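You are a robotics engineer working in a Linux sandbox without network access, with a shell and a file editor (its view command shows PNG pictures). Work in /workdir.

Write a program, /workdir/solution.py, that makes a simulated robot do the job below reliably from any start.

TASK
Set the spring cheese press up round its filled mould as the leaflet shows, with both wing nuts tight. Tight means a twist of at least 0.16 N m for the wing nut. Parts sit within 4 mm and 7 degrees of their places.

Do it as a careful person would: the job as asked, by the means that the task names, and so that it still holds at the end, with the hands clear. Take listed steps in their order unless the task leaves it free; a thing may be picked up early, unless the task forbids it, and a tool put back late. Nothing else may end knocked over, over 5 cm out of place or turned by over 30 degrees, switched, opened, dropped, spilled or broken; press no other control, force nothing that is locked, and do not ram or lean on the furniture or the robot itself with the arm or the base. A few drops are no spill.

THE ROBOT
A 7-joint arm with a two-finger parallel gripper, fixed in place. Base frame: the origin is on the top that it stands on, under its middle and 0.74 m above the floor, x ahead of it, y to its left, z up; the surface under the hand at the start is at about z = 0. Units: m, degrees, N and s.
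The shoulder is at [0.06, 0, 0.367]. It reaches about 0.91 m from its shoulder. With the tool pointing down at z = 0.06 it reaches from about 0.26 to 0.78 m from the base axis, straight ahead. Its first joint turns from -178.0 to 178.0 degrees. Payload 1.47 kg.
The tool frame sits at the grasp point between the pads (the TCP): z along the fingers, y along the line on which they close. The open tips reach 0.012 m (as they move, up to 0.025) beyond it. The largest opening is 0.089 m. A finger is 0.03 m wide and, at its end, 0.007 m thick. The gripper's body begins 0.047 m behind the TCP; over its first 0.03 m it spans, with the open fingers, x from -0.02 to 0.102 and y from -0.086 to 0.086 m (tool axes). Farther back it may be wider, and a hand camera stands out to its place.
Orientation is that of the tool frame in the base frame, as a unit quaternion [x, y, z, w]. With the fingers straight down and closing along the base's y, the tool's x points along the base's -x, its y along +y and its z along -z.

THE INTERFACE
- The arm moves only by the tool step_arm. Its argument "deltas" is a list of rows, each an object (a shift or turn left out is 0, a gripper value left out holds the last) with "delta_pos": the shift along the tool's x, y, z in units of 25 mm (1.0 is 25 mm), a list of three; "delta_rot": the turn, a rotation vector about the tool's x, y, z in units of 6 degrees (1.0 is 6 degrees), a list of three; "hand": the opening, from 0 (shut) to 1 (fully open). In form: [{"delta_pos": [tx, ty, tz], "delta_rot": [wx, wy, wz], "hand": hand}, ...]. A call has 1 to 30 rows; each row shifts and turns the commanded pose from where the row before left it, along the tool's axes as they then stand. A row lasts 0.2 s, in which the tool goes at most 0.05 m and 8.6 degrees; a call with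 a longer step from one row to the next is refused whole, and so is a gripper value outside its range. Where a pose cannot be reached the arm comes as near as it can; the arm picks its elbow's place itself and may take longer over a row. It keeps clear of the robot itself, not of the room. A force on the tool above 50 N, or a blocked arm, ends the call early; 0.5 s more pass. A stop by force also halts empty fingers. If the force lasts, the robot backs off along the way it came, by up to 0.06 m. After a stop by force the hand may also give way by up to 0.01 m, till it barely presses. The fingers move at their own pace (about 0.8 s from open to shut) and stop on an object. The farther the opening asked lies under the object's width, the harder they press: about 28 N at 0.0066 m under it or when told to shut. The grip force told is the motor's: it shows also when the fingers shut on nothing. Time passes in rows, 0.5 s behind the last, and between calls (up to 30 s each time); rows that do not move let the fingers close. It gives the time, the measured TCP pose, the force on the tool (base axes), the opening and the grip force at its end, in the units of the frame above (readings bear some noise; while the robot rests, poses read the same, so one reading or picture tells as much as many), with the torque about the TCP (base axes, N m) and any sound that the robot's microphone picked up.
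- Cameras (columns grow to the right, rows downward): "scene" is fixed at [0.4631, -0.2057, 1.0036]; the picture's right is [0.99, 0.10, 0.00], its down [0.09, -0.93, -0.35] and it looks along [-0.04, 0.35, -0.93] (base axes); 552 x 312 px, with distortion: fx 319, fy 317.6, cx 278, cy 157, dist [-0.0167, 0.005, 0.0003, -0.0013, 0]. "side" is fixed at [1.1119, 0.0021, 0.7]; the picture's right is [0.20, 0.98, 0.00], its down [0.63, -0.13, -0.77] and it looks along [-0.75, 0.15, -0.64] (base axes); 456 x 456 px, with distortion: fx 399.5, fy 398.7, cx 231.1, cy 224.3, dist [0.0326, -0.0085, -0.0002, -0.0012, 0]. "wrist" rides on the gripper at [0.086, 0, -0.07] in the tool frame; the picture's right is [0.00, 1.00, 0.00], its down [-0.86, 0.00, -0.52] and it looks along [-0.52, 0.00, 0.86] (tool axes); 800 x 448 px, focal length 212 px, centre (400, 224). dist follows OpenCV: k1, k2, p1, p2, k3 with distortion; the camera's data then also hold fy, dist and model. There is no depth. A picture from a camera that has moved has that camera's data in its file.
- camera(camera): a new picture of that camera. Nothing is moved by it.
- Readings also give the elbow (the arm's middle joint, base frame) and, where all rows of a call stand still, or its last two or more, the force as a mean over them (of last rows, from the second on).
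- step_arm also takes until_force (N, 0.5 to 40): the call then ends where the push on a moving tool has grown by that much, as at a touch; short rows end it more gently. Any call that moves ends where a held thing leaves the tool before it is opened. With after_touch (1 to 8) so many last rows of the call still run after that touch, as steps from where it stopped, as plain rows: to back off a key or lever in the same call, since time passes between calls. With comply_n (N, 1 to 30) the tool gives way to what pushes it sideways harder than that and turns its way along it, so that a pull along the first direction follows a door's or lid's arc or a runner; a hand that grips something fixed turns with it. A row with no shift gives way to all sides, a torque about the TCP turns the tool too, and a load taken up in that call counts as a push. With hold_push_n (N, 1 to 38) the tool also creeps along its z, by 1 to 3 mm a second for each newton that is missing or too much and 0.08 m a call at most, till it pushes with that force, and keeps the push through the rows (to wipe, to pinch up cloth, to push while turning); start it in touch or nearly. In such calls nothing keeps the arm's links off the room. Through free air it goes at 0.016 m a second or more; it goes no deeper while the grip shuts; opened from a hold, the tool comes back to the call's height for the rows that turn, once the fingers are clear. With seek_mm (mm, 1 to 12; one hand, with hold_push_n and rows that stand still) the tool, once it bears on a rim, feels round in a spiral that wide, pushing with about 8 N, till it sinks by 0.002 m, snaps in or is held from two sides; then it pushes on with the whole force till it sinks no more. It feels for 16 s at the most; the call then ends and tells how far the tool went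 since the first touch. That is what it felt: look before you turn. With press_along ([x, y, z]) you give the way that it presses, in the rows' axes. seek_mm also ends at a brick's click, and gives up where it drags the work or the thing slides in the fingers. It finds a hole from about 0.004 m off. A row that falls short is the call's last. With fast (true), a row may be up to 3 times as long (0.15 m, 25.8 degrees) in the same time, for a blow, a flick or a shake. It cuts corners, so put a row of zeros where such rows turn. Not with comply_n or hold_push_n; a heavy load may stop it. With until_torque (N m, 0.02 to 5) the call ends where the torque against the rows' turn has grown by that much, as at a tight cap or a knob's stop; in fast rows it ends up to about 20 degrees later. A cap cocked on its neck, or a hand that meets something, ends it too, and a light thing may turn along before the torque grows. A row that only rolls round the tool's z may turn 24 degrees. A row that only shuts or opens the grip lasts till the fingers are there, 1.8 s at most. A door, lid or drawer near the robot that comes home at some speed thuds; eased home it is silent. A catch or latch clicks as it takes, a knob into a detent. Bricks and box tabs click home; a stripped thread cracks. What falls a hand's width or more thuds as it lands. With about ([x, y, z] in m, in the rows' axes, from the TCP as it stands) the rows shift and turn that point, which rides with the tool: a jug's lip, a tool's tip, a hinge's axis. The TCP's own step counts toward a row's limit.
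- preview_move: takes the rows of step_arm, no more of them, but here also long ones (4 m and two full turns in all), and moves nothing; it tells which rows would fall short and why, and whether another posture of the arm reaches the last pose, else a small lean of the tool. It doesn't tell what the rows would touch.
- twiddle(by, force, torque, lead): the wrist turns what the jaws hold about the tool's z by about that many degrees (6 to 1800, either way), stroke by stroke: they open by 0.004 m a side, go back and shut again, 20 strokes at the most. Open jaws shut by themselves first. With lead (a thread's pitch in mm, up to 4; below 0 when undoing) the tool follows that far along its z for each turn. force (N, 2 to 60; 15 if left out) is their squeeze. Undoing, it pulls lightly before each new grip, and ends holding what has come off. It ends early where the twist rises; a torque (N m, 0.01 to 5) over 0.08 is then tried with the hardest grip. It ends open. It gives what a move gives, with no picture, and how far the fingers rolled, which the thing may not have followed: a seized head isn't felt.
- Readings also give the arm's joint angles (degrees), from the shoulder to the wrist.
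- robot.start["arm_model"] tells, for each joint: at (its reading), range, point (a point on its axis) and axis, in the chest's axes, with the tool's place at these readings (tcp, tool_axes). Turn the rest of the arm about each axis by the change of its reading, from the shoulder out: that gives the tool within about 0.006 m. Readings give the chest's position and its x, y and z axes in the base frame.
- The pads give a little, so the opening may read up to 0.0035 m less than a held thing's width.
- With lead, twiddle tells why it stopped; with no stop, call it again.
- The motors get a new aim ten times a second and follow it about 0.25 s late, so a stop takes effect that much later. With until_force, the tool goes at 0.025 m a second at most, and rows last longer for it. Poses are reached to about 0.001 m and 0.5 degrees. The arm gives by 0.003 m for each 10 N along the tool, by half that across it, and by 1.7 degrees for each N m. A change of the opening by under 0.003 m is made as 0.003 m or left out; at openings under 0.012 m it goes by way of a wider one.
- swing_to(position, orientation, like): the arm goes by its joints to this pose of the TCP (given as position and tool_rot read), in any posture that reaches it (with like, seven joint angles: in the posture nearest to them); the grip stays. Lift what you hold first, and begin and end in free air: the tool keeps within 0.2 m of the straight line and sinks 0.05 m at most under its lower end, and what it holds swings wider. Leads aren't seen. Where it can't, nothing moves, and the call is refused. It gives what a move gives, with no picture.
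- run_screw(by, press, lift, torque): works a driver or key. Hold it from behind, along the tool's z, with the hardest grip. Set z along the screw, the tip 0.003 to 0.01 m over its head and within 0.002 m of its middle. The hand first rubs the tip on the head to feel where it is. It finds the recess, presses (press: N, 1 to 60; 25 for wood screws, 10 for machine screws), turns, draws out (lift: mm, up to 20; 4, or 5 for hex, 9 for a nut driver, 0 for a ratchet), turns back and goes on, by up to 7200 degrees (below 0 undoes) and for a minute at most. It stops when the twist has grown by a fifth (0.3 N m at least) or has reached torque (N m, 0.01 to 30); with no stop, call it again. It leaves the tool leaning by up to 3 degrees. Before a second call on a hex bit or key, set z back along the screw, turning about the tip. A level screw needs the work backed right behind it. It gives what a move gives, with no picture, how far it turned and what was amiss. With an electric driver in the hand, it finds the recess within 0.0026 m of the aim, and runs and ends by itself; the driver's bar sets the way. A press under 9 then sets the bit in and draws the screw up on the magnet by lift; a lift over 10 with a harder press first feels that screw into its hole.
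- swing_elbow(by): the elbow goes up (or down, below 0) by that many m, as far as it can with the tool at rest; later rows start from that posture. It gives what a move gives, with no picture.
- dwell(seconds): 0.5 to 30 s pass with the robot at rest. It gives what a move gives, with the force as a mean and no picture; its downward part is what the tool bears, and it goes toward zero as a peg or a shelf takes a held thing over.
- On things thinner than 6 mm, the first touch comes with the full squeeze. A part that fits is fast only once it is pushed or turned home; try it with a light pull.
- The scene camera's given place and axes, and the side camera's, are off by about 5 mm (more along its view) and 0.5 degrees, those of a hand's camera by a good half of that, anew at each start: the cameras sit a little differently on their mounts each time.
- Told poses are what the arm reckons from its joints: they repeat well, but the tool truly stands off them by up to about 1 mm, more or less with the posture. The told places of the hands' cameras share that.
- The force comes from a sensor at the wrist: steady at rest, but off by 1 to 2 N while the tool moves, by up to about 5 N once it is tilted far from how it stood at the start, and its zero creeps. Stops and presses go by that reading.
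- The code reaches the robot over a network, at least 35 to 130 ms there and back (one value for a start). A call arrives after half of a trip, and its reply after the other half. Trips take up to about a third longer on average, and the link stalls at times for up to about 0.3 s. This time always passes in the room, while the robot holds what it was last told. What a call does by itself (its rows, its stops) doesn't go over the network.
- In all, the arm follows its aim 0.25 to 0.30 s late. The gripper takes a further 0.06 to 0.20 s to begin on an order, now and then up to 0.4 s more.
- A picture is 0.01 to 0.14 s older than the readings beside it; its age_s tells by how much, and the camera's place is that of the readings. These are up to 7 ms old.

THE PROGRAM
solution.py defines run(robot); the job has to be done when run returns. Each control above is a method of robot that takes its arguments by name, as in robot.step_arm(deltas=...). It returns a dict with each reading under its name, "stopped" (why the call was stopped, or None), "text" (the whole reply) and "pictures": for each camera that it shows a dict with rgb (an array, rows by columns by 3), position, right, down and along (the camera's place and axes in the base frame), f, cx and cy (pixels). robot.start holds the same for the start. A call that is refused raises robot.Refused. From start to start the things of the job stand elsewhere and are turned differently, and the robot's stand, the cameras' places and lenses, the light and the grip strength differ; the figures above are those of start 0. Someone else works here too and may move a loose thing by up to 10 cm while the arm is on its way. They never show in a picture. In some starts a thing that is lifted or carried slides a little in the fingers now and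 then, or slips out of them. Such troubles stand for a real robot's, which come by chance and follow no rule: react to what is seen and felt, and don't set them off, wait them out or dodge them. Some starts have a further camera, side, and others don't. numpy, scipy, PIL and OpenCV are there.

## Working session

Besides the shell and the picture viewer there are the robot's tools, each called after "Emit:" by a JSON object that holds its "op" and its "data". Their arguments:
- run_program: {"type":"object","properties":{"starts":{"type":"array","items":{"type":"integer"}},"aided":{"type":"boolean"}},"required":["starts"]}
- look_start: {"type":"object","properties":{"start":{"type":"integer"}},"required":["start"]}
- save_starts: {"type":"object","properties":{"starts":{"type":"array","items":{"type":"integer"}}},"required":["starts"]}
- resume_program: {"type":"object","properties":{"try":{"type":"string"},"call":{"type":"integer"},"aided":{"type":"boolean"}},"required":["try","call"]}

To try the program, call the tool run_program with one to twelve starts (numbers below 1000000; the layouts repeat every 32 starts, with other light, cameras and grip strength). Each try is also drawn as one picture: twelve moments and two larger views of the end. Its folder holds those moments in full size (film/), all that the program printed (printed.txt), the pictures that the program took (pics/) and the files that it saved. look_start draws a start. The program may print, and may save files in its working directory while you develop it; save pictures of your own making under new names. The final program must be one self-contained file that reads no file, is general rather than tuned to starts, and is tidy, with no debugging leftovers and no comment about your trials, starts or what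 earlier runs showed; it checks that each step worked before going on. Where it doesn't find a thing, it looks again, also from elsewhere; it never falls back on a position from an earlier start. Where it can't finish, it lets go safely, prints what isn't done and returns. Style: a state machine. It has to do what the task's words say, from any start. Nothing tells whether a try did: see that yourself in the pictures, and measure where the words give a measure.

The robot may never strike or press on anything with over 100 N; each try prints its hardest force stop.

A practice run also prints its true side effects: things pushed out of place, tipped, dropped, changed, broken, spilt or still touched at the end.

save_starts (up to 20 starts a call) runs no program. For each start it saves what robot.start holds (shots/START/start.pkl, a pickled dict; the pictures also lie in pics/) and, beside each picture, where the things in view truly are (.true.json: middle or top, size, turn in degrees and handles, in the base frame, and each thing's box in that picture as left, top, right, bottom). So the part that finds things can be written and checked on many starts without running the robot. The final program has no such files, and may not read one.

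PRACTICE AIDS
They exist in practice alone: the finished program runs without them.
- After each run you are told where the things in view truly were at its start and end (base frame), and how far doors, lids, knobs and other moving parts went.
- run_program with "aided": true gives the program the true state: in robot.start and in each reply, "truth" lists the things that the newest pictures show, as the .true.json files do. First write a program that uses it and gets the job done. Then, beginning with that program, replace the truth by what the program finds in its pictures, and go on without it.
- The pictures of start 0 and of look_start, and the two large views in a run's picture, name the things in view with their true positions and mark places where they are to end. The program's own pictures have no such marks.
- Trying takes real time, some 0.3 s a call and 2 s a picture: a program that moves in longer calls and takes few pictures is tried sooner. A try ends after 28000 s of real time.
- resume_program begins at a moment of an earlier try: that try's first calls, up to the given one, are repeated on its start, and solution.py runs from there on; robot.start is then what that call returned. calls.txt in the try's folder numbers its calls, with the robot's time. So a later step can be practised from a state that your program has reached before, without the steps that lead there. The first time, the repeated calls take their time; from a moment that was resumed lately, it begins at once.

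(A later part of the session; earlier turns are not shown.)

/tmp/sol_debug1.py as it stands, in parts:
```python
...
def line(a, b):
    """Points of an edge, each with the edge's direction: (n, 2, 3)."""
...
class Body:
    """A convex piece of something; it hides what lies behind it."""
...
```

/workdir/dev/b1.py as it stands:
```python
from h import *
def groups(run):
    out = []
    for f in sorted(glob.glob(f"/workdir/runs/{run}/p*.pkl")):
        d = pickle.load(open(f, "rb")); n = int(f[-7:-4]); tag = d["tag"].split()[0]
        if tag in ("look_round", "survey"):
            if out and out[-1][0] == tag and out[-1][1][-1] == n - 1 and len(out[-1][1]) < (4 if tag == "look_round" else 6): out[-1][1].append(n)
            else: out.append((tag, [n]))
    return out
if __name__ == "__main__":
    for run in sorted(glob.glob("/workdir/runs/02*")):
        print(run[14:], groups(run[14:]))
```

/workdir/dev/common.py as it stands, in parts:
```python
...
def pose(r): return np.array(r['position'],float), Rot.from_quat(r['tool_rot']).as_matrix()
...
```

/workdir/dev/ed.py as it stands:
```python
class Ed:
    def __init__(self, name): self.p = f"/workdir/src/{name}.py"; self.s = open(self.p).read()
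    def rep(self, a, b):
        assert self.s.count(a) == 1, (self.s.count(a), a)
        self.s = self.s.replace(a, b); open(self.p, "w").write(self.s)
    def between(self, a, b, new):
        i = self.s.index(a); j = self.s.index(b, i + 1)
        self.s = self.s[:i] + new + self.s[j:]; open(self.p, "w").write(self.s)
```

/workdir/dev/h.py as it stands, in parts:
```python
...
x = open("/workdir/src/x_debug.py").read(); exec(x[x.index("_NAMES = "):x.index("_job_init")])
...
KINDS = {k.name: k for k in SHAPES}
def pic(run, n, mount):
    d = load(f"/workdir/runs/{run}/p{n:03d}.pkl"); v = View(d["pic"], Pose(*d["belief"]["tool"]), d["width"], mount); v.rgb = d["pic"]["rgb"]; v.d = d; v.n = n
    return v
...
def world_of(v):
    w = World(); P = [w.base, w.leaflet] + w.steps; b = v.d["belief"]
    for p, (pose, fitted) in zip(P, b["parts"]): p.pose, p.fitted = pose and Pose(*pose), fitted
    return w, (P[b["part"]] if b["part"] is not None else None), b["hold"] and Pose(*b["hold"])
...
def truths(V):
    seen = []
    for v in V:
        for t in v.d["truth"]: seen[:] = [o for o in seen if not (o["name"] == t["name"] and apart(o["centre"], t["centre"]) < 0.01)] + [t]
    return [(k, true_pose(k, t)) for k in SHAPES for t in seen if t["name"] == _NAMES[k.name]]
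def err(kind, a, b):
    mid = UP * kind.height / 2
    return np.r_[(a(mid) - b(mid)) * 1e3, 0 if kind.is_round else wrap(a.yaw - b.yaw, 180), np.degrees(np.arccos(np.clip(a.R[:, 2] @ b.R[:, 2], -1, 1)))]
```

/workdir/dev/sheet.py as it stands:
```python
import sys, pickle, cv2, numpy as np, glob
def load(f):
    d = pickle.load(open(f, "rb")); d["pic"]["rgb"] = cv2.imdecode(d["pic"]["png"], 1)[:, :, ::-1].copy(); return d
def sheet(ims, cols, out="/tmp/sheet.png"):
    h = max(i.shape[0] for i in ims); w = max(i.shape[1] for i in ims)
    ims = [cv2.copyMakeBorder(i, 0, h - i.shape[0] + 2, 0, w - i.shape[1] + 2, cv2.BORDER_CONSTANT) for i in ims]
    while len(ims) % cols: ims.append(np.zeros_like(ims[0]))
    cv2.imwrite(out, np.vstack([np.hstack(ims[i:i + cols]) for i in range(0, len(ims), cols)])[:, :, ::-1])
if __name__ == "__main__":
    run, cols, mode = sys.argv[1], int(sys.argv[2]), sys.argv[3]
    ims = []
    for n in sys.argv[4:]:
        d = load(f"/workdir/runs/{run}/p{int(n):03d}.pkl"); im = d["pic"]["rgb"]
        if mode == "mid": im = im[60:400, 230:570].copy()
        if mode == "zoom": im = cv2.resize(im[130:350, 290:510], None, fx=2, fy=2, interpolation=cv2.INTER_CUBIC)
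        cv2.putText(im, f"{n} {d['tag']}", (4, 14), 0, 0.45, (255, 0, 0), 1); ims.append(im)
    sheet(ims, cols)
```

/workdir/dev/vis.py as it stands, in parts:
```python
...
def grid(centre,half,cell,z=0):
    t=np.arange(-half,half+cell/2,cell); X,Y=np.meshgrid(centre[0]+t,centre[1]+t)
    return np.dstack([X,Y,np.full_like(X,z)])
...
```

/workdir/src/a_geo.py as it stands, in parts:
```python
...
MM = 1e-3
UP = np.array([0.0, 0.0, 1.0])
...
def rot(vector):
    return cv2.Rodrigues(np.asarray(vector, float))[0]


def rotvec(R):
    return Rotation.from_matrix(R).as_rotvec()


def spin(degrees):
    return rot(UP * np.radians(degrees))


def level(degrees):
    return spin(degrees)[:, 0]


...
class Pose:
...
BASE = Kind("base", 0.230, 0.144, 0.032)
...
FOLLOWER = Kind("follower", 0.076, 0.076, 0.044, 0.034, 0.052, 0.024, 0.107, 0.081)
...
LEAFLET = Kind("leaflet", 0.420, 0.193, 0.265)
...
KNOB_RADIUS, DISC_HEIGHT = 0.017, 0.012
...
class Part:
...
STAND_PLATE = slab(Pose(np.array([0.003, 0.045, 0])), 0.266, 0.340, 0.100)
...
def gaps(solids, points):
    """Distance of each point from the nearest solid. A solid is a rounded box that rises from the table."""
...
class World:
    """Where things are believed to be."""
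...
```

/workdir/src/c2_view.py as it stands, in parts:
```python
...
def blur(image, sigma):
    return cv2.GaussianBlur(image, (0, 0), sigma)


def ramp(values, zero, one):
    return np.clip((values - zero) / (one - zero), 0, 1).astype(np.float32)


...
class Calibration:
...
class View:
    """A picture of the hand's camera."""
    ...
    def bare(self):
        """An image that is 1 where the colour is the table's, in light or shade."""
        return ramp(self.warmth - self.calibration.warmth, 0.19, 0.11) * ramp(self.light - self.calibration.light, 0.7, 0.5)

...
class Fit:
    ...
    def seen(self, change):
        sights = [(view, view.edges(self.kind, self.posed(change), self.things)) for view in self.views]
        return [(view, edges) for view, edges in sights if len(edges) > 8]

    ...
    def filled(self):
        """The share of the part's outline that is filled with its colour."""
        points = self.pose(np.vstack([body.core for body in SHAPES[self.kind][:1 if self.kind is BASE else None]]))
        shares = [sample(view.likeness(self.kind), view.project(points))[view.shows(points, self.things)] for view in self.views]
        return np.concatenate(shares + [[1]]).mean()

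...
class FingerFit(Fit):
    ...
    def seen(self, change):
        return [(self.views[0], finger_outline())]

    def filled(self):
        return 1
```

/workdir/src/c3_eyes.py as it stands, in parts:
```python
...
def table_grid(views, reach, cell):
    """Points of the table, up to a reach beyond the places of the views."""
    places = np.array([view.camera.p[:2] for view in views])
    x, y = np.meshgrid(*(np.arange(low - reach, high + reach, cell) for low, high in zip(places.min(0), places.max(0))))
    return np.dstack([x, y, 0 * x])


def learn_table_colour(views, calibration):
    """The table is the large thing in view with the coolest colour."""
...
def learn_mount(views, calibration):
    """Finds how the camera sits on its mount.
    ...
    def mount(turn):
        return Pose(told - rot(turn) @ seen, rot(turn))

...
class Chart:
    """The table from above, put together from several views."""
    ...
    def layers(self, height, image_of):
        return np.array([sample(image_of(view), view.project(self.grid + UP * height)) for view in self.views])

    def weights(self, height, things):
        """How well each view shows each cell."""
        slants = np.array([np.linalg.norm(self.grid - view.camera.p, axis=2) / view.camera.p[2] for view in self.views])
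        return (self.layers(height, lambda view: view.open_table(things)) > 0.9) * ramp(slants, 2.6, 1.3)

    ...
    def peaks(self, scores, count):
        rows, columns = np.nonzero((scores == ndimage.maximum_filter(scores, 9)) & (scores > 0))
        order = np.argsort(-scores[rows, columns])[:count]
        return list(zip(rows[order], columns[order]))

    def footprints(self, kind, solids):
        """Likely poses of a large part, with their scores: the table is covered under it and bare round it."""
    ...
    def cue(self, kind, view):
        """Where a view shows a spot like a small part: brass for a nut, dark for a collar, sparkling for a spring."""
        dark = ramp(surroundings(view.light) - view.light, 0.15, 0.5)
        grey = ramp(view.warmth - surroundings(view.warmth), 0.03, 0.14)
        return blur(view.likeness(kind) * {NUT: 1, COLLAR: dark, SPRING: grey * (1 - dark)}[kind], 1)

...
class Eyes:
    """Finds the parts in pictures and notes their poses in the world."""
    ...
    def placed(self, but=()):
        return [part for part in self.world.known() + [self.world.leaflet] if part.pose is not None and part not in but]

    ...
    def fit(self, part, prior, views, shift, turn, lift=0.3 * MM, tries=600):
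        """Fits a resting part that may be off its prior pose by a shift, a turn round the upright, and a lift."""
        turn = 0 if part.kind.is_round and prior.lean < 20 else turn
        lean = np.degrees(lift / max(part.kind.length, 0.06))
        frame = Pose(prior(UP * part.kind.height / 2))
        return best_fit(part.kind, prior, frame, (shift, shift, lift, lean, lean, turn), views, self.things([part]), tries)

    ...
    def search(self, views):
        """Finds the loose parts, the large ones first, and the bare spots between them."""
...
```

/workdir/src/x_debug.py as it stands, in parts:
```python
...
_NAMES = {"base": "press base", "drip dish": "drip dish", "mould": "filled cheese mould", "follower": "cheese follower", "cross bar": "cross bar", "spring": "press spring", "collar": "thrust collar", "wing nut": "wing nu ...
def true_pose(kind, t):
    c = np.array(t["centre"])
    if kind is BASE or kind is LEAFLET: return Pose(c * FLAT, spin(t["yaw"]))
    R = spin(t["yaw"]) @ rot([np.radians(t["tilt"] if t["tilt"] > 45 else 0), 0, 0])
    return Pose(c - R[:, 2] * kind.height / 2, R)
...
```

View /tmp/sheet.png

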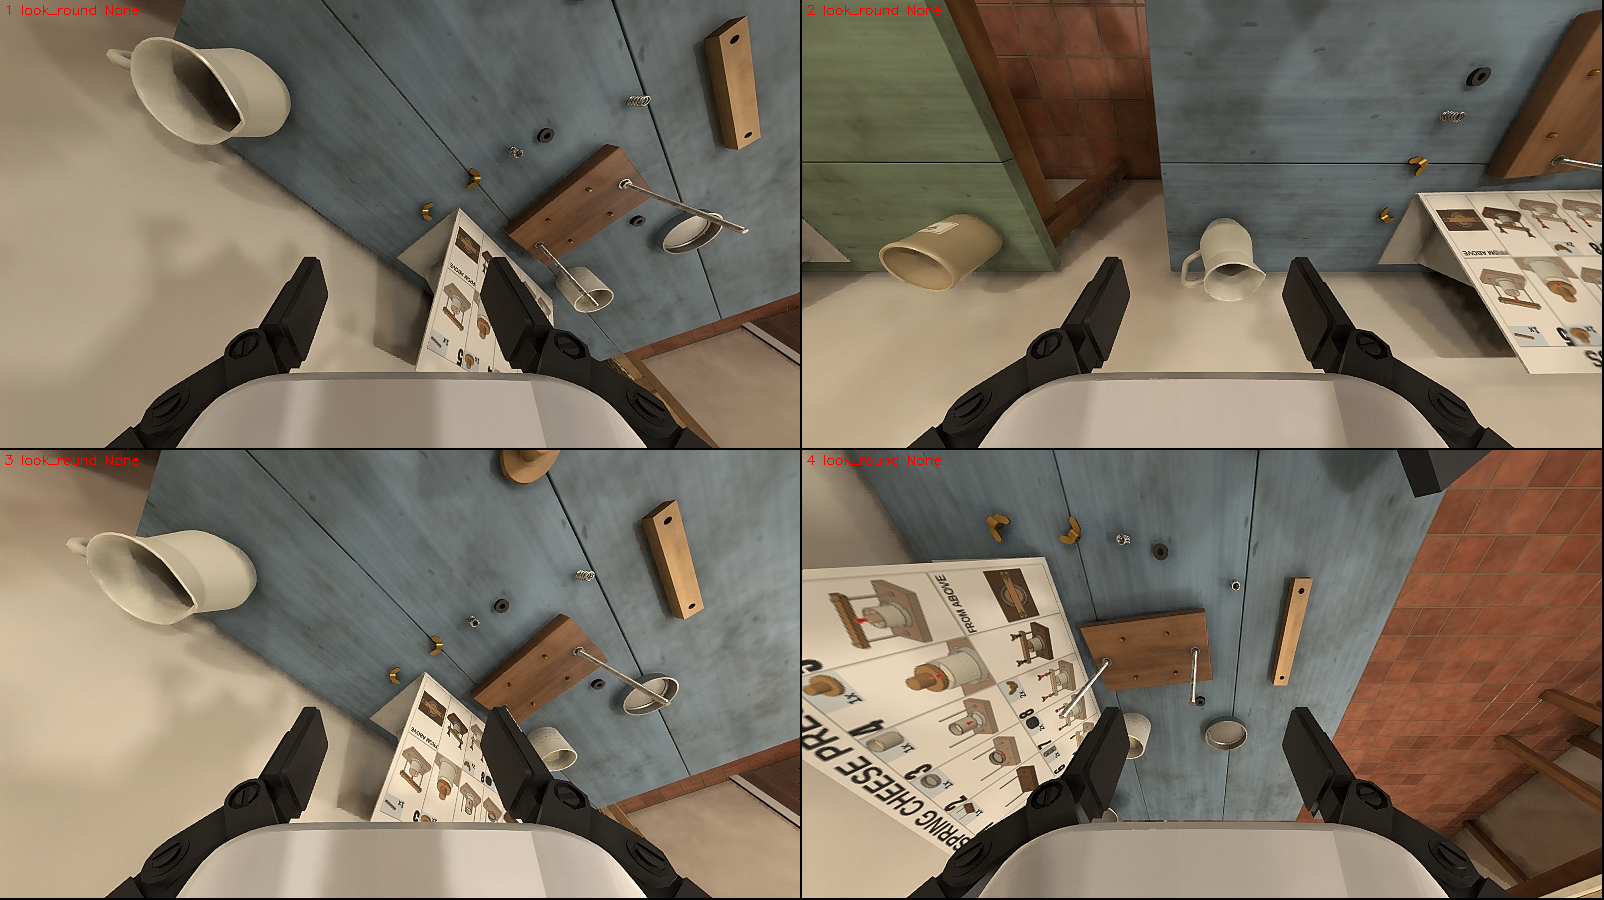

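```bash
cd /workdir && cat > dev/b2.py <<'EOF'
from b1 import *
class A: pass
def cal_of(run, ns):
    f = f"/tmp/cal_{run}_{ns[0]}.npy"
    if not os.path.exists(f):
        m = Calibration(); V = [pic(run, n, m) for n in ns]; learn_table_colour(V, m); learn_mount(V, m); np.save(f, np.r_[m.mount.p, rotvec(m.mount.R), m.warmth, m.light])
    a = np.load(f); return Calibration(Pose(a[:3], rot(a[3:6])), a[6], a[7])
def true_of(run):
    out = {}
    for f in sorted(glob.glob(f"/workdir/runs/{run}/p*.pkl"))[:14]:
        for t in pickle.load(open(f, "rb"))["truth"]:
            for k in (BASE, LEAFLET):
                if t["name"] == _NAMES[k.name]: out[k] = true_pose(k, t)
    return out
def all_groups(which):
    G = []
    for run in sorted(glob.glob("/workdir/runs/02[0-2]*")):
        run = run[14:]
        if run in ("021_start9", "021_start19", "021_start20", "020_start9"): continue
        g = [x for x in groups(run) if len(x[1]) > 3]
        if "l" in which: G += [(run, x[1]) for x in g if x[0] == "look_round"]
        if "s" in which: G += [(run, x[1]) for x in g if x[0] == "survey"][:1]
        if "t" in which: G += [(run, x[1]) for x in g if x[0] == "survey"][1:3]
    return G
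if __name__ == "__main__":
    for run, ns in all_groups(sys.argv[2])[int(sys.argv[1])::2]:
        c = cal_of(run, ns); V = [pic(run, n, c) for n in ns]; T = true_of(run); w = World(); e = Eyes(None, w); e.calibration = c
        t0 = time.time(); chart = Chart(V); text = f"{run[4:]:8s} {ns[0]:3d}"
        for part in (w.base, w.leaflet):
            solids = [STAND_PLATE] + [s for o in e.placed([part]) for s in o.solids()]
            R = []
            for score, priors in chart.footprints(part.kind, solids):
                f = e.fit(part, priors[0], V, 8 * MM, 3); d = err(part.kind, f.pose, T[part.kind]) if part.kind in T else np.full(5, 999)
                R.append((score * f.quality, score, f.quality, f.filled(), np.linalg.norm(d[:2]), d[3]))
            R.sort(reverse=True); good = [r for r in R if r[4] < 20 and abs(r[5]) < 5]; bad = [r for r in R if r not in good]
            fm = lambda L: "%.2f (s%.2f q%.2f f%.2f e%3.0f)" % L[0][:5] if L else "-" * 29
            text += f" | {part.kind.name[:4]} T {fm(good)} F {fm(bad)}"
            part.pose = T[part.kind] if part is w.base else None
        print(text, f"{time.time() - t0:.0f}s", flush=True)
EOF
cat > dev/par2.sh <<'EOF'
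cd /workdir/dev; export OMP_NUM_THREADS=1 OPENBLAS_NUM_THREADS=1; s=$1; shift
python3 $s 0 "$@" > /tmp/o0 2>&1 & python3 $s 1 "$@" > /tmp/o1 2>&1; wait; cat /tmp/o0 /tmp/o1
EOF
chmod +x dev/par2.sh
python3 - <<'EOF'
import sys; sys.path.insert(0, "/workdir/dev")
from ed import Ed
e = Ed("c3_eyes")
e.rep("""    def peaks(self, scores, count):
        rows, columns = np.nonzero((scores == ndimage.maximum_filter(scores, 9)) & (scores > 0))""",
"""    def peaks(self, scores, count, span):
        rows, columns = np.nonzero((scores == ndimage.maximum_filter(scores, span)) & (scores > 0))""")
e.rep("cv2.filter2D(image, -1, zone / zone.sum())", "cv2.filter2D(image, -1, zone / zone.sum(), borderType=cv2.BORDER_CONSTANT)")
e.rep("self.peaks(best, 5)]", "self.peaks(best, 10, 21)]")
e.rep("self.peaks(scores, 6)]", "self.peaks(scores, 6, 9)]")
e = Ed("c2_view")
e.rep("""        return neutral * (1 - self.bare())
""", """        if kind is LEAFLET:
            printed = np.sqrt(blur((self.light - blur(self.light, 3)) ** 2, 8))
            return ramp(printed, 0.04, 0.12) * (1 - self.bare())
        return neutral * (1 - self.bare())
""")
e = Ed("c1_shapes")
e.rep("""    return Body(np.vstack([corners, corners + [0, 2 * MM, 0]]), [line(a, b) for a, b in zip(corners, np.roll(corners, 1, 0))])
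""", """    face = Body(np.vstack([corners, corners + [0, 2 * MM, 0]]), [line(a, b) for a, b in zip(corners, np.roll(corners, 1, 0))])
    face.core = np.vstack([line(*(corners[:2] + (corners[3] - corners[0]) * up))[2:-2:4, 0] for up in np.arange(0.1, 1, 0.2)])
    return face
""")
EOF
dev/par2.sh b2.py l
```

```text
Traceback (most recent call last):
  File "/workdir/dev/b2.py", line 27, in <module>
    c = cal_of(run, ns); V = [pic(run, n, c) for n in ns]; T = true_of(run); w = World(); e = Eyes(None, w); e.calibration = c
                                                               ~~~~~~~^^^^^
  File "/workdir/dev/b2.py", line 13, in true_of
    if t["name"] == _NAMES[k.name]: out[k] = true_pose(k, t)
                    ^^^^^^
NameError: name '_NAMES' is not defined
Traceback (most recent call last):
  File "/workdir/dev/b2.py", line 27, in <module>
    c = cal_of(run, ns); V = [pic(run, n, c) for n in ns]; T = true_of(run); w = World(); e = Eyes(None, w); e.calibration = c
                                                               ~~~~~~~^^^^^
  File "/workdir/dev/b2.py", line 13, in true_of
    if t["name"] == _NAMES[k.name]: out[k] = true_pose(k, t)
                    ^^^^^^
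NameError: name '_NAMES' is not defined
```

```bash
cd /workdir && sed -i 's/^class A: pass/from h import _NAMES/' dev/b2.py && dev/par2.sh b2.py l
```

```text
start0     1 | base T 0.46 (s0.91 q0.51 f1.00 e  2) F 0.09 (s0.60 q0.16 f0.75 e 59) | leaf T 0.27 (s0.75 q0.35 f0.76 e  3) F 0.03 (s0.56 q0.05 f0.20 e316) 5s
start4     1 | base T 0.39 (s0.72 q0.54 f0.98 e  1) F 0.06 (s0.33 q0.18 f1.00 e611) | leaf T 0.38 (s0.78 q0.49 f0.86 e  4) F 0.05 (s0.48 q0.09 f0.67 e119) 5s
start14    1 | base T 0.52 (s0.79 q0.66 f1.00 e  1) F 0.10 (s0.61 q0.17 f0.84 e 73) | leaf T 0.33 (s0.84 q0.39 f0.79 e  5) F 0.06 (s0.52 q0.12 f0.50 e168) 5s
start16    1 | base T 0.42 (s0.76 q0.56 f1.00 e  1) F 0.08 (s0.33 q0.24 f0.97 e510) | leaf T 0.30 (s0.68 q0.45 f0.79 e  2) F 0.05 (s0.36 q0.13 f0.52 e165) 5s
start18    1 | base T 0.42 (s0.82 q0.52 f0.93 e  1) F 0.02 (s0.52 q0.04 f0.14 e234) | leaf T 0.27 (s0.71 q0.38 f0.89 e  7) F 0.09 (s0.46 q0.20 f0.73 e130) 6s
start23    1 | base T 0.16 (s0.55 q0.30 f1.00 e 10) F 0.10 (s0.53 q0.18 f0.87 e 93) | leaf T 0.46 (s0.79 q0.58 f0.91 e  7) F 0.08 (s0.47 q0.17 f0.51 e354) 5s
start19    1 | base T 0.46 (s0.78 q0.59 f1.00 e  2) F 0.07 (s0.33 q0.21 f0.99 e677) | leaf T 0.42 (s0.75 q0.56 f0.85 e  2) F 0.05 (s0.55 q0.09 f0.63 e155) 4s
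start25    1 | base T 0.28 (s0.62 q0.46 f0.97 e  3) F 0.06 (s0.49 q0.12 f0.65 e 91) | leaf T 0.31 (s0.61 q0.51 f0.88 e  2) F 0.04 (s0.38 q0.11 f0.63 e164) 4s
start26    1 | base T 0.47 (s0.83 q0.57 f1.00 e  0) F 0.03 (s0.39 q0.07 f0.43 e146) | leaf T 0.24 (s0.75 q0.32 f0.76 e  1) F 0.04 (s0.43 q0.08 f0.56 e164) 5s
start28    1 | base T 0.52 (s0.84 q0.63 f0.96 e  1) F 0.04 (s0.40 q0.10 f0.53 e101) | leaf T 0.31 (s0.73 q0.42 f0.83 e  4) F 0.06 (s0.55 q0.10 f0.63 e155) 5s
start29    5 | base T 0.41 (s0.63 q0.65 f0.96 e  1) F 0.09 (s0.54 q0.17 f0.58 e 62) | leaf T ----------------------------- F 0.18 (s0.57 q0.33 f0.84 e 40) 5s
start31    1 | base T 0.41 (s0.71 q0.58 f0.99 e  1) F 0.08 (s0.56 q0.14 f0.60 e 60) | leaf T 0.40 (s0.86 q0.46 f0.90 e  6) F 0.04 (s0.61 q0.07 f0.41 e361) 5s
start11    1 | base T 0.40 (s0.76 q0.53 f0.94 e  1) F 0.03 (s0.41 q0.07 f0.45 e339) | leaf T 0.29 (s0.79 q0.37 f0.81 e  1) F 0.05 (s0.54 q0.09 f0.34 e634) 5s
start13    1 | base T 0.51 (s0.84 q0.61 f0.98 e  1) F 0.04 (s0.48 q0.08 f0.39 e355) | leaf T 0.28 (s0.75 q0.38 f0.80 e  6) F 0.15 (s0.59 q0.25 f0.68 e 87) 5s
start15    1 | base T 0.45 (s0.75 q0.61 f0.94 e  1) F 0.06 (s0.47 q0.13 f0.60 e133) | leaf T 0.40 (s0.75 q0.53 f0.92 e  2) F 0.09 (s0.43 q0.20 f0.62 e284) 5s
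start17    1 | base T 0.37 (s0.60 q0.62 f1.00 e  1) F 0.06 (s0.43 q0.13 f0.68 e 72) | leaf T 0.27 (s0.60 q0.45 f0.97 e 14) F 0.09 (s0.66 q0.14 f0.43 e328) 5s
start22    1 | base T 0.43 (s0.76 q0.56 f0.99 e  1) F 0.04 (s0.39 q0.11 f0.53 e199) | leaf T 0.33 (s0.85 q0.38 f0.83 e  3) F 0.07 (s0.69 q0.11 f0.44 e471) 6s
start24    1 | base T 0.25 (s0.56 q0.44 f1.00 e  2) F 0.06 (s0.51 q0.12 f0.43 e233) | leaf T 0.41 (s0.80 q0.51 f0.80 e  6) F 0.04 (s0.42 q0.08 f0.70 e143) 5s
start20    1 | base T 0.47 (s0.89 q0.53 f0.97 e  1) F 0.06 (s0.33 q0.18 f1.00 e500) | leaf T 0.42 (s0.91 q0.46 f0.87 e  6) F 0.03 (s0.39 q0.09 f0.50 e175) 5s
start25    5 | base T 0.26 (s0.61 q0.43 f0.99 e  2) F 0.06 (s0.49 q0.12 f0.62 e 93) | leaf T 0.31 (s0.60 q0.51 f0.89 e  1) F 0.16 (s0.60 q0.26 f0.82 e 35) 4s
start27    1 | base T 0.49 (s0.85 q0.58 f0.95 e  1) F 0.04 (s0.48 q0.08 f0.82 e123) | leaf T 0.31 (s0.80 q0.38 f0.88 e  4) F 0.04 (s0.49 q0.08 f0.65 e152) 5s
start29    1 | base T 0.40 (s0.66 q0.61 f0.97 e  1) F 0.08 (s0.51 q0.16 f0.65 e 62) | leaf T ----------------------------- F 0.08 (s0.51 q0.16 f0.88 e 45) 5s
start30    1 | base T 0.43 (s0.79 q0.54 f0.97 e  2) F 0.03 (s0.36 q0.09 f0.49 e162) | leaf T 0.31 (s0.80 q0.38 f0.85 e  3) F 0.03 (s0.51 q0.05 f0.22 e548) 5s
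start9     1 | base T 0.39 (s0.79 q0.49 f1.00 e  1) F 0.04 (s0.38 q0.10 f0.30 e311) | leaf T 0.27 (s0.65 q0.41 f0.86 e  4) F 0.04 (s0.46 q0.08 f0.62 e132) 5s
```

```bash
cd /workdir && cat > dev/b3.py <<'EOF'
from b2 import *
ims = []
for run, ns, kind in (("022_start29", [1, 2, 3, 4], LEAFLET), ("021_start23", [1, 2, 3, 4], BASE)):
    c = cal_of(run, ns); V = [pic(run, n, c) for n in ns]; T = true_of(run); chart = Chart(V)
    im = np.dstack([chart.covered, chart.bare, 0 * chart.bare]) * 200; im = cv2.resize(im.astype(np.uint8), None, fx=2, fy=2)
    def draw(pose, col):
        P = pose(np.array([(x * kind.length / 2, y * kind.width / 2, 0) for x, y in ((-1, -1), (1, -1), (1, 1), (-1, 1))]))
        cv2.polylines(im, [((P - chart.grid[0, 0])[:, :2] / chart.CELL * 2).astype(np.int32)], True, col, 1)
    draw(T[kind], (255, 255, 255))
    for s, p in chart.footprints(kind, [STAND_PLATE])[:3]: draw(p[0], (0, 100, 255)); print(kind.name, s, err(kind, p[0], T[kind]))
    cx, cy = ((T[kind].p - chart.grid[0, 0])[:2] / chart.CELL * 2).astype(int)
    ims.append(cv2.resize(im[max(0, cy - 220):cy + 220, max(0, cx - 220):cx + 220], None, fx=1.5, fy=1.5))
sheet(ims, 2)
EOF
cd dev && python3 b3.py
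```

```text
leaflet 0.6126165390014648 [-274.75  201.74    0.    -86.      0.  ]
leaflet 0.5720540881156921 [-88.75 237.74   0.     2.     0.  ]
leaflet 0.5393753051757812 [-301.75  336.74    0.     -2.      0.  ]
base 0.547817587852478 [29.22 11.25  0.    3.    0.  ]
base 0.525117039680481 [ -0.78 -84.75   0.    -5.     0.  ]
base 0.518262505531311 [-42.78  38.25   0.    83.     0.  ]
```

View /tmp/sheet.png

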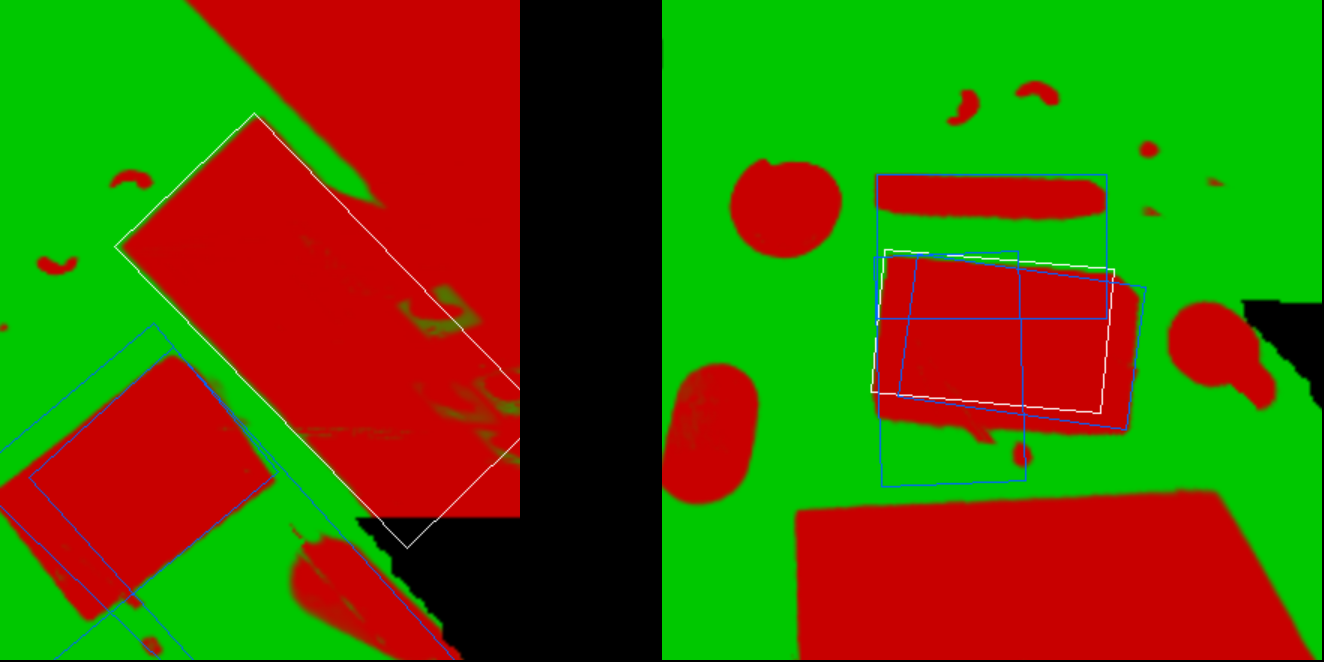

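```bash
cd /workdir && python3 - <<'EOF'
import sys; sys.path.insert(0, "/workdir/dev")
from ed import Ed
e = Ed("c3_eyes")
e.between("    def __init__(self, views):\n        self.views, self.grid", "    def layers(", '''    def __init__(self, views):
        self.views, self.grid = views, table_grid(views, 0.65, self.CELL)
        self.shown, self.bare = self.through(0)

    def through(self, height):
        """The cells that are in view at a height, and those through which the bare table is seen."""
        shown = self.weights(height, []) > 0
        return shown.any(0).astype(np.float32), (self.layers(height, View.bare) * shown).max(0)

''')
e.between("    def footprints(", "    def cue(", '''    def footprints(self, kind, solids):
        """Likely poses of a large part, with their scores: the table is covered under it and bare round it."""
        size = np.arange(-90, 91) * self.CELL
        cells = np.dstack([*np.meshgrid(size, size), np.zeros((len(size), len(size)))])
        bare = np.maximum(self.bare, self.through({LEAFLET: 0, FOLLOWER: DISC_HEIGHT}.get(kind, kind.height - 2 * MM))[1])
        covered = self.shown * (1 - bare)

        def share(image, zone):
            return cv2.filter2D(image, -1, zone / zone.sum(), borderType=cv2.BORDER_CONSTANT)

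        best, yaws = np.zeros((2, *bare.shape))
        for yaw in [0] if kind.is_round else range(0, 360 if kind is LEAFLET else 180, 4):
            gap = gaps(Part(kind, Pose(np.zeros(3), spin(yaw))).solids()[:1], cells - UP)
            inside, band = (gap < -2 * MM) & (gap > -0.04), (gap > 4 * MM) & (gap < 0.016)
            if kind is LEAFLET:    # only its front and one of its corners need show
                depth, along = cells @ level(yaw + 90) + kind.width / 2, cells @ level(yaw)
                corners = [share(bare, band & (depth > 0) & (depth < 0.04) & (side * along > 0)) *
                           share(covered, inside & (depth < 0.04) & (side * along > kind.length / 2 - 0.03)) for side in (-1, 1)]
                scores = share(covered, inside & (depth < 0.04)) * share(bare, band & (depth < 0)) * np.maximum(*corners)
            else:
                scores = share(covered, inside) * share(bare, band)
            best, yaws = np.maximum(best, scores), np.where(scores > best, yaw, yaws)
        best *= self.gaps(solids) > 0.01
        return [(best[cell], [Pose(self.grid[cell], spin(yaws[cell]))]) for cell in self.peaks(best, 8, 21)]

''')
EOF
dev/par2.sh b2.py ls
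```

```text
start0     1 | base T 0.50 (s0.99 q0.51 f1.00 e  2) F 0.10 (s0.67 q0.16 f0.75 e 59) | leaf T 0.34 (s0.96 q0.35 f0.76 e  3) F 0.12 (s0.51 q0.23 f0.76 e261) 7s
start11    1 | base T 0.50 (s0.95 q0.53 f0.94 e  1) F 0.02 (s0.48 q0.04 f0.17 e303) | leaf T 0.32 (s0.87 q0.37 f0.81 e  1) F 0.09 (s0.49 q0.18 f0.83 e162) 7s
start4     1 | base T 0.53 (s0.98 q0.54 f0.98 e  1) F 0.06 (s0.32 q0.18 f0.94 e538) | leaf T 0.46 (s0.94 q0.49 f0.86 e  4) F 0.15 (s0.52 q0.29 f0.83 e220) 6s
start13    1 | base T 0.58 (s0.96 q0.61 f0.98 e  1) F 0.05 (s0.47 q0.10 f0.41 e371) | leaf T 0.30 (s0.81 q0.37 f0.81 e  4) F 0.12 (s0.53 q0.23 f0.75 e236) 6s
start14    1 | base T 0.64 (s0.97 q0.66 f1.00 e  1) F 0.07 (s0.60 q0.13 f0.69 e 65) | leaf T 0.40 (s0.99 q0.40 f0.80 e  2) F 0.23 (s0.50 q0.46 f0.98 e155) 6s
start15    1 | base T 0.60 (s0.99 q0.61 f0.94 e  1) F 0.07 (s0.50 q0.13 f0.61 e124) | leaf T 0.52 (s0.97 q0.53 f0.92 e  2) F 0.15 (s0.58 q0.27 f0.88 e257) 6s
start16    1 | base T 0.53 (s0.95 q0.56 f1.00 e  1) F 0.05 (s0.60 q0.08 f0.54 e 74) | leaf T 0.41 (s0.91 q0.44 f0.79 e  2) F 0.15 (s0.53 q0.29 f0.69 e218) 7s
start17    1 | base T 0.61 (s0.99 q0.62 f1.00 e  1) F 0.04 (s0.40 q0.10 f0.57 e 97) | leaf T 0.42 (s0.78 q0.53 f0.91 e  2) F 0.15 (s0.51 q0.29 f0.79 e156) 7s
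start18    1 | base T 0.49 (s0.95 q0.52 f0.93 e  1) F 0.02 (s0.41 q0.05 f0.23 e277) | leaf T 0.41 (s0.99 q0.41 f0.90 e  4) F 0.13 (s0.71 q0.18 f0.70 e144) 7s
start22    1 | base T 0.55 (s0.98 q0.56 f0.99 e  1) F 0.04 (s0.54 q0.08 f0.59 e 71) | leaf T 0.36 (s0.93 q0.38 f0.83 e  3) F 0.07 (s0.66 q0.11 f0.42 e471) 7s
start23    1 | base T 0.51 (s0.99 q0.52 f1.00 e  0) F 0.07 (s0.52 q0.13 f0.43 e257) | leaf T 0.57 (s0.97 q0.58 f0.91 e  7) F 0.14 (s0.52 q0.28 f0.89 e253) 8s
start24    1 | base T 0.43 (s0.98 q0.44 f1.00 e  2) F 0.06 (s0.51 q0.12 f0.43 e233) | leaf T 0.41 (s0.99 q0.41 f0.80 e  2) F 0.14 (s0.50 q0.29 f0.77 e270) 7s
start19    1 | base T 0.58 (s0.98 q0.60 f1.00 e  2) F 0.07 (s0.33 q0.21 f0.99 e677) | leaf T 0.53 (s0.94 q0.56 f0.86 e  2) F 0.05 (s0.55 q0.09 f0.36 e486) 7s
start20    1 | base T 0.51 (s0.97 q0.53 f0.97 e  1) F 0.06 (s0.33 q0.18 f1.00 e500) | leaf T 0.39 (s0.93 q0.42 f0.88 e  5) F 0.06 (s0.67 q0.10 f0.51 e176) 7s
start25    1 | base T 0.45 (s0.98 q0.46 f0.97 e  3) F 0.06 (s0.34 q0.19 f1.00 e643) | leaf T 0.47 (s0.92 q0.51 f0.88 e  2) F 0.12 (s0.46 q0.25 f0.86 e152) 7s
start25    9 | base T 0.52 (s0.99 q0.52 f0.95 e  3) F 0.03 (s0.50 q0.05 f0.31 e293) | leaf T 0.31 (s0.97 q0.32 f0.77 e  5) F 0.09 (s0.44 q0.21 f0.85 e256) 8s
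start26    5 | base T 0.53 (s0.95 q0.56 f0.97 e  1) F 0.02 (s0.54 q0.04 f0.27 e282) | leaf T 0.23 (s0.98 q0.23 f0.70 e  3) F 0.11 (s0.50 q0.22 f0.49 e834) 8s
start27    5 | base T 0.57 (s0.99 q0.58 f0.99 e  1) F 0.02 (s0.49 q0.04 f0.20 e278) | leaf T 0.28 (s0.92 q0.30 f0.73 e  2) F 0.08 (s0.50 q0.15 f0.62 e159) 8s
start28    5 | base T 0.55 (s0.98 q0.56 f0.95 e  0) F 0.02 (s0.37 q0.07 f0.54 e 94) | leaf T 0.36 (s0.94 q0.38 f0.77 e  2) F 0.10 (s0.45 q0.22 f0.67 e186) 8s
start29    5 | base T 0.64 (s0.99 q0.65 f0.96 e  1) F 0.07 (s0.33 q0.21 f1.00 e691) | leaf T 0.51 (s0.94 q0.54 f0.89 e  3) F 0.11 (s0.48 q0.23 f0.76 e161) 7s
start30    1 | base T 0.50 (s0.93 q0.54 f0.97 e  2) F 0.03 (s0.37 q0.07 f0.60 e107) | leaf T 0.38 (s1.00 q0.38 f0.85 e  3) F 0.08 (s0.48 q0.16 f0.66 e136) 8s
start31    1 | base T 0.57 (s0.99 q0.58 f0.99 e  1) F 0.07 (s0.33 q0.23 f1.00 e772) | leaf T 0.42 (s0.91 q0.47 f0.90 e  6) F 0.09 (s0.54 q0.17 f0.67 e169) 7s
start9     1 | base T 0.48 (s0.98 q0.49 f1.00 e  1) F 0.03 (s0.39 q0.08 f0.44 e305) | leaf T 0.36 (s0.87 q0.42 f0.86 e  4) F 0.12 (s0.54 q0.23 f0.81 e225) 7s
start0     5 | base T 0.50 (s0.98 q0.51 f0.97 e  2) F 0.09 (s0.63 q0.14 f0.76 e 73) | leaf T 0.30 (s0.97 q0.31 f0.69 e  1) F 0.07 (s0.55 q0.13 f0.61 e212) 9s
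start11    5 | base T 0.56 (s0.97 q0.57 f0.99 e  2) F 0.02 (s0.51 q0.04 f0.25 e272) | leaf T 0.24 (s0.90 q0.27 f0.73 e  2) F 0.07 (s0.48 q0.15 f0.66 e223) 8s
start4     5 | base T 0.55 (s0.98 q0.56 f1.00 e  1) F 0.04 (s0.52 q0.07 f0.37 e252) | leaf T 0.36 (s0.95 q0.38 f0.82 e  1) F 0.12 (s0.56 q0.22 f0.75 e204) 8s
start13    5 | base T 0.57 (s0.96 q0.60 f1.00 e  1) F 0.06 (s0.47 q0.13 f0.53 e 84) | leaf T 0.28 (s0.76 q0.36 f0.83 e  1) F 0.15 (s0.49 q0.31 f0.56 e854) 8s
start14    5 | base T 0.57 (s0.99 q0.57 f0.95 e  1) F 0.03 (s0.48 q0.06 f0.32 e280) | leaf T 0.37 (s0.98 q0.38 f0.84 e  2) F 0.11 (s0.58 q0.18 f0.77 e190) 8s
start15    5 | base T 0.60 (s0.99 q0.60 f0.98 e  2) F 0.03 (s0.47 q0.07 f0.34 e211) | leaf T 0.44 (s0.97 q0.46 f0.88 e  2) F 0.14 (s0.60 q0.22 f0.84 e215) 9s
start16    5 | base T 0.53 (s0.99 q0.53 f0.97 e  1) F 0.05 (s0.59 q0.09 f0.56 e 73) | leaf T 0.31 (s0.94 q0.33 f0.80 e  2) F 0.08 (s0.51 q0.15 f0.70 e184) 9s
start17    5 | base T 0.61 (s0.99 q0.62 f1.00 e  0) F 0.03 (s0.56 q0.06 f0.26 e210) | leaf T 0.38 (s0.92 q0.41 f0.86 e  4) F 0.16 (s0.62 q0.26 f0.86 e236) 9s
start18    5 | base T 0.58 (s0.98 q0.59 f0.99 e  1) F 0.03 (s0.38 q0.09 f0.40 e173) | leaf T 0.31 (s0.99 q0.31 f0.82 e  3) F 0.12 (s0.59 q0.20 f0.73 e150) 8s
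start22    5 | base T 0.56 (s0.99 q0.57 f0.98 e  0) F 0.04 (s0.42 q0.09 f0.69 e 94) | leaf T 0.30 (s0.93 q0.32 f0.71 e  3) F 0.06 (s0.57 q0.11 f0.44 e475) 9s
start23    5 | base T 0.55 (s0.99 q0.56 f0.96 e  2) F 0.03 (s0.54 q0.05 f0.23 e257) | leaf T 0.37 (s0.95 q0.39 f0.83 e  2) F 0.13 (s0.49 q0.28 f0.90 e227) 9s
start24    5 | base T 0.53 (s0.98 q0.54 f0.97 e  1) F 0.03 (s0.57 q0.06 f0.27 e235) | leaf T 0.29 (s0.95 q0.31 f0.80 e  2) F 0.10 (s0.51 q0.20 f0.78 e252) 8s
start19    5 | base T 0.57 (s0.99 q0.57 f0.98 e  1) F 0.03 (s0.52 q0.06 f0.30 e234) | leaf T 0.37 (s0.94 q0.39 f0.85 e  2) F 0.08 (s0.47 q0.17 f0.82 e187) 9s
start20    5 | base T 0.48 (s0.98 q0.49 f0.93 e  1) F 0.03 (s0.53 q0.07 f0.32 e314) | leaf T 0.40 (s0.92 q0.43 f0.81 e  0) F 0.08 (s0.53 q0.16 f0.69 e159) 8s
start25    5 | base T 0.45 (s0.99 q0.46 f0.98 e  3) F 0.04 (s0.48 q0.08 f0.37 e257) | leaf T 0.46 (s0.92 q0.50 f0.89 e  2) F 0.12 (s0.46 q0.25 f0.86 e153) 7s
start26    1 | base T 0.54 (s0.95 q0.57 f1.00 e  0) F 0.03 (s0.38 q0.07 f0.44 e142) | leaf T 0.30 (s0.93 q0.32 f0.76 e  1) F 0.10 (s0.47 q0.21 f0.84 e158) 8s
start27    1 | base T 0.57 (s0.99 q0.58 f0.95 e  1) F 0.03 (s0.53 q0.05 f0.23 e276) | leaf T 0.32 (s0.90 q0.36 f0.88 e  4) F 0.12 (s0.50 q0.24 f0.83 e263) 8s
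start28    1 | base T 0.61 (s0.98 q0.63 f0.96 e  1) F 0.04 (s0.38 q0.10 f0.53 e 97) | leaf T 0.37 (s0.89 q0.41 f0.83 e  4) F 0.13 (s0.55 q0.24 f0.79 e261) 7s
start29    1 | base T 0.60 (s0.99 q0.61 f0.97 e  1) F 0.05 (s0.52 q0.09 f0.31 e235) | leaf T 0.38 (s0.79 q0.48 f0.92 e  9) F 0.10 (s0.48 q0.20 f0.63 e153) 7s
start29    9 | base T 0.60 (s0.97 q0.62 f0.98 e  0) F 0.04 (s0.53 q0.07 f0.29 e234) | leaf T 0.37 (s0.94 q0.39 f0.84 e  4) F 0.12 (s0.48 q0.24 f0.92 e233) 8s
start30    5 | base T 0.59 (s0.96 q0.61 f1.00 e  0) F 0.04 (s0.52 q0.07 f0.40 e241) | leaf T 0.36 (s0.98 q0.37 f0.81 e  2) F 0.09 (s0.62 q0.15 f0.62 e188) 7s
start31    5 | base T 0.60 (s0.99 q0.60 f0.98 e  0) F 0.04 (s0.49 q0.08 f0.33 e342) | leaf T 0.35 (s0.93 q0.37 f0.82 e  3) F 0.13 (s0.49 q0.26 f0.79 e161) 8s
start9     5 | base T 0.49 (s0.98 q0.50 f0.94 e  2) F 0.03 (s0.47 q0.05 f0.27 e681) | leaf T 0.26 (s0.91 q0.29 f0.87 e  3) F 0.17 (s0.73 q0.23 f0.48 e795) 8s
```

```bash
cd /workdir && python3 - <<'EOF'
import sys; sys.path.insert(0, "/workdir/dev")
from ed import Ed
e = Ed("c3_eyes")
e.rep("return [(best[cell], [Pose(self.grid[cell], spin(yaws[cell]))]) for cell in self.peaks(best, 8, 21)]",
      "return [(best[cell] ** 2, [Pose(self.grid[cell], spin(yaws[cell]))]) for cell in self.peaks(best, 6, 21)]")
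EOF
cat > dev/b4.py <<'EOF'
from b2 import *
import h
from h import _NAMES
LOG = []
h.trace = lambda *a: LOG.append(a)
for run, ns in all_groups(sys.argv[2])[int(sys.argv[1])::2]:
    c = cal_of(run, ns); V = [pic(run, n, c) for n in ns]; w, _, _ = world_of(V[0]); e = Eyes(None, w); e.calibration = c
    LOG.clear(); t0 = time.time(); e.search(V); T = truths(V); text = f"{run[4:]:8s} {ns[0]:3d} {time.time() - t0:.0f}s"
    for a in LOG:
        if a[0] == "  CANDIDATES":
            k = KINDS[a[1]]; n = max(1, sum(p.kind is k and not p.fitted for p in w.steps)); m = sorted(a[2], reverse=True) + [0, 0, 0]
            text += f" {a[1][-6:][:3]} {m[n - 1]:.2f}/{m[n]:.2f}"
    for p in [w.base, w.leaflet] + w.steps:
        if p.fitted: continue
        if p.pose is None: text += f"\n    {p.kind.name} NONE"; continue
        E = [err(p.kind, p.pose, t) for k, t in T if k is p.kind]
        d = min(E, key=lambda d: np.linalg.norm(d[:3])) if E else np.full(5, 999)
        if np.linalg.norm(d[:3]) > 6 or abs(d[3]) > 12 or 10 < d[4] < 170: text += f"\n    {p.kind.name} {d}"
    print(text, flush=True)
EOF
dev/par2.sh b4.py st
```

```text
start0     5 23s bas 0.49/0.06 eaf 0.29/0.04 ss  0.60/0.07 llo 0.57/0.05 p d 0.25/0.06 mou 0.43/0.05 ng  0.46/0.08 col 0.56/0.21 spr 0.34/0.05
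start4     5 22s bas 0.54/0.00 eaf 0.34/0.07 ss  0.73/0.06 llo 0.67/0.08 p d 0.25/0.09 mou 0.63/0.08 ng  0.49/0.11 col 0.64/0.18 spr 0.33/0.07
start13    5 22s bas 0.55/0.04 eaf 0.21/0.07 ss  0.83/0.05 llo 0.70/0.03 p d 0.20/0.10 mou 0.62/0.12 ng  0.47/0.11 col 0.77/0.19 spr 0.22/0.07
start14    5 24s bas 0.56/0.01 eaf 0.36/0.06 ss  0.70/0.02 llo 0.66/0.06 p d 0.35/0.09 mou 0.55/0.06 ng  0.56/0.10 col 0.67/0.16 spr 0.35/0.03
start14   46 19s bas 0.52/0.02 eaf 0.39/0.04 ng  0.52/0.12 col 0.59/0.16 spr 0.45/0.04
start15   13 23s bas 0.60/0.13 eaf 0.36/0.03 ss  0.76/0.04 llo 0.72/0.06 p d 0.40/0.08 mou 0.62/0.07 ng  0.46/0.13 col 0.53/0.13 spr 0.23/0.19
start16    5 26s bas 0.52/0.07 eaf 0.30/0.04 ss  0.75/0.06 llo 0.65/0.05 p d 0.27/0.15 mou 0.52/0.08 ng  0.46/0.10 col 0.58/0.14 spr 0.25/0.05
start18    5 24s bas 0.57/0.01 eaf 0.31/0.07 ss  0.57/0.09 llo 0.60/0.07 p d 0.27/0.12 mou 0.62/0.06 ng  0.49/0.06 col 0.68/0.17 spr 0.34/0.09
start22   61 17s bas 0.45/0.01 eaf 0.29/0.03 ng  0.40/0.21
start24    5 26s bas 0.52/0.00 eaf 0.28/0.05 ss  0.53/0.10 llo 0.55/0.03 p d 0.19/0.07 mou 0.46/0.07 ng  0.40/0.11 col 0.45/0.15 spr 0.31/0.13
start19    5 25s bas 0.56/0.03 eaf 0.34/0.03 ss  0.72/0.07 llo 0.61/0.08 p d 0.36/0.10 mou 0.69/0.07 ng  0.49/0.07 col 0.60/0.15 spr 0.31/0.06
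start20    5 23s bas 0.47/0.01 eaf 0.36/0.05 ss  0.66/0.05 llo 0.50/0.06 p d 0.32/0.08 mou 0.54/0.07 ng  0.45/0.06 col 0.65/0.12 spr 0.30/0.06
start20   17 22s bas 0.51/0.00 eaf 0.37/0.04 ss  0.68/0.05 llo 0.56/0.03 p d 0.32/0.09 mou 0.46/0.10 ng  0.48/0.11 col 0.63/0.13 spr 0.23/0.04
start25   37 19s bas 0.51/0.01 eaf 0.33/0.04 ng  0.51/0.14 col 0.70/0.10 spr 0.24/0.17
start26    5 24s bas 0.51/0.02 eaf 0.22/0.03 ss  0.68/0.04 llo 0.65/0.02 p d 0.11/0.08 mou 0.55/0.09 ng  0.48/0.12 col 0.66/0.20 spr 0.30/0.12
    drip dish NONE
start27   28 21s bas 0.48/0.00 eaf 0.26/0.04 ss  0.73/0.08 ng  0.50/0.21 col 0.54/0.10 spr 0.35/0.08
start28    5 22s bas 0.54/0.01 eaf 0.34/0.05 ss  0.81/0.06 llo 0.60/0.05 p d 0.18/0.06 mou 0.50/0.08 ng  0.46/0.10 col 0.72/0.17 spr 0.31/0.05
start29    9 21s bas 0.59/0.01 eaf 0.35/0.06 ss  0.84/0.07 llo 0.71/0.02 p d 0.28/0.10 mou 0.64/0.10 ng  0.55/0.08 col 0.73/0.14 spr 0.33/0.08
start31    5 21s bas 0.60/0.03 eaf 0.32/0.06 ss  0.77/0.06 llo 0.72/0.01 p d 0.30/0.13 mou 0.68/0.06 ng  0.60/0.10 col 0.68/0.19 spr 0.31/0.10
start11    5 22s bas 0.54/0.04 eaf 0.22/0.04 ss  0.65/0.06 llo 0.63/0.04 p d 0.17/0.06 mou 0.48/0.07 ng  0.52/0.06 col 0.70/0.20 spr 0.34/0.03
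start4    28 18s bas 0.51/0.00 eaf 0.20/0.04 ss  0.70/0.06 ng  0.49/0.17 col 0.61/0.12 spr 0.25/0.16
start13   33 18s bas 0.48/0.01 eaf 0.22/0.04 ng  0.43/0.15 col 0.68/0.11 spr 0.19/0.13
start14   28 20s bas 0.52/0.08 eaf 0.36/0.09 ss  0.66/0.01 ng  0.46/0.13 col 0.53/0.17 spr 0.33/0.09
start15    5 24s bas 0.60/0.01 eaf 0.42/0.08 ss  0.79/0.05 llo 0.70/0.07 p d 0.36/0.07 mou 0.57/0.05 ng  0.55/0.08 col 0.61/0.16 spr 0.31/0.07
start15   26 24s bas 0.59/0.02 eaf 0.34/0.07 ss  0.79/0.06 llo 0.69/0.05 mou 0.51/0.16 ng  0.56/0.09 col 0.53/0.13 spr 0.35/0.14
start17    5 25s bas 0.61/0.01 eaf 0.35/0.10 ss  0.74/0.08 llo 0.71/0.08 p d 0.40/0.08 mou 0.65/0.04 ng  0.48/0.06 col 0.65/0.18 spr 0.33/0.17
start22    5 25s bas 0.56/0.01 eaf 0.28/0.04 ss  0.63/0.09 llo 0.63/0.04 p d 0.26/0.06 mou 0.49/0.08 ng  0.49/0.14 col 0.69/0.17 spr 0.29/0.07
start23    5 26s bas 0.54/0.01 eaf 0.35/0.07 ss  0.69/0.12 llo 0.61/0.09 p d 0.29/0.08 mou 0.60/0.02 ng  0.54/0.04 col 0.60/0.23 spr 0.31/0.09
start24   18 25s bas 0.43/0.01 eaf 0.32/0.05 ss  0.61/0.04 llo 0.48/0.04 mou 0.36/0.08 ng  0.35/0.23 col 0.43/0.13 spr 0.17/0.04
    spring [ 1.2  -2.58 -6.54  0.   89.99]
    spring [ 1.05  2.49 -6.57  0.   89.98]
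start19   65 16s bas 0.60/0.01 eaf 0.36/0.04 ng  0.60/0.08
    leaflet [ 5.16  4.05  0.09 -0.43  0.01]
start20   11 22s bas 0.55/0.08 eaf 0.30/0.06 ss  0.69/0.06 llo 0.57/0.03 p d 0.28/0.08 mou 0.41/0.07 ng  0.41/0.06 col 0.49/0.15 spr 0.35/0.10
start25    9 22s bas 0.51/0.02 eaf 0.32/0.03 ss  0.70/0.05 llo 0.63/0.05 p d 0.31/0.07 mou 0.50/0.10 ng  0.55/0.09 col 0.74/0.14 spr 0.36/0.02
start25   68 15s bas 0.51/0.02 eaf 0.35/0.06 ng  0.21/0.09
    wing nut [ 0.42 -2.82  0.92 -6.02 31.52]
start27    5 24s bas 0.56/0.01 eaf 0.25/0.04 ss  0.72/0.06 llo 0.66/0.04 p d 0.21/0.06 mou 0.50/0.06 ng  0.53/0.10 col 0.64/0.17 spr 0.36/0.09
start27   73 16s bas 0.51/0.02 eaf 0.34/0.06 ng  0.48/0.10
start28   18 23s bas 0.46/0.01 eaf 0.27/0.05 ss  0.68/0.06 llo 0.56/0.03 mou 0.34/0.02 ng  0.36/0.17 col 0.30/0.15 spr 0.28/0.16
start30    5 23s bas 0.57/0.02 eaf 0.35/0.06 ss  0.66/0.05 llo 0.62/0.06 p d 0.21/0.19 mou 0.58/0.07 ng  0.53/0.07 col 0.65/0.24 spr 0.38/0.10
start9     5 22s bas 0.48/0.01 eaf 0.24/0.12 ss  0.69/0.14 llo 0.63/0.01 p d 0.43/0.14 mou 0.42/0.09 ng  0.49/0.08 col 0.67/0.17 spr 0.34/0.04
```

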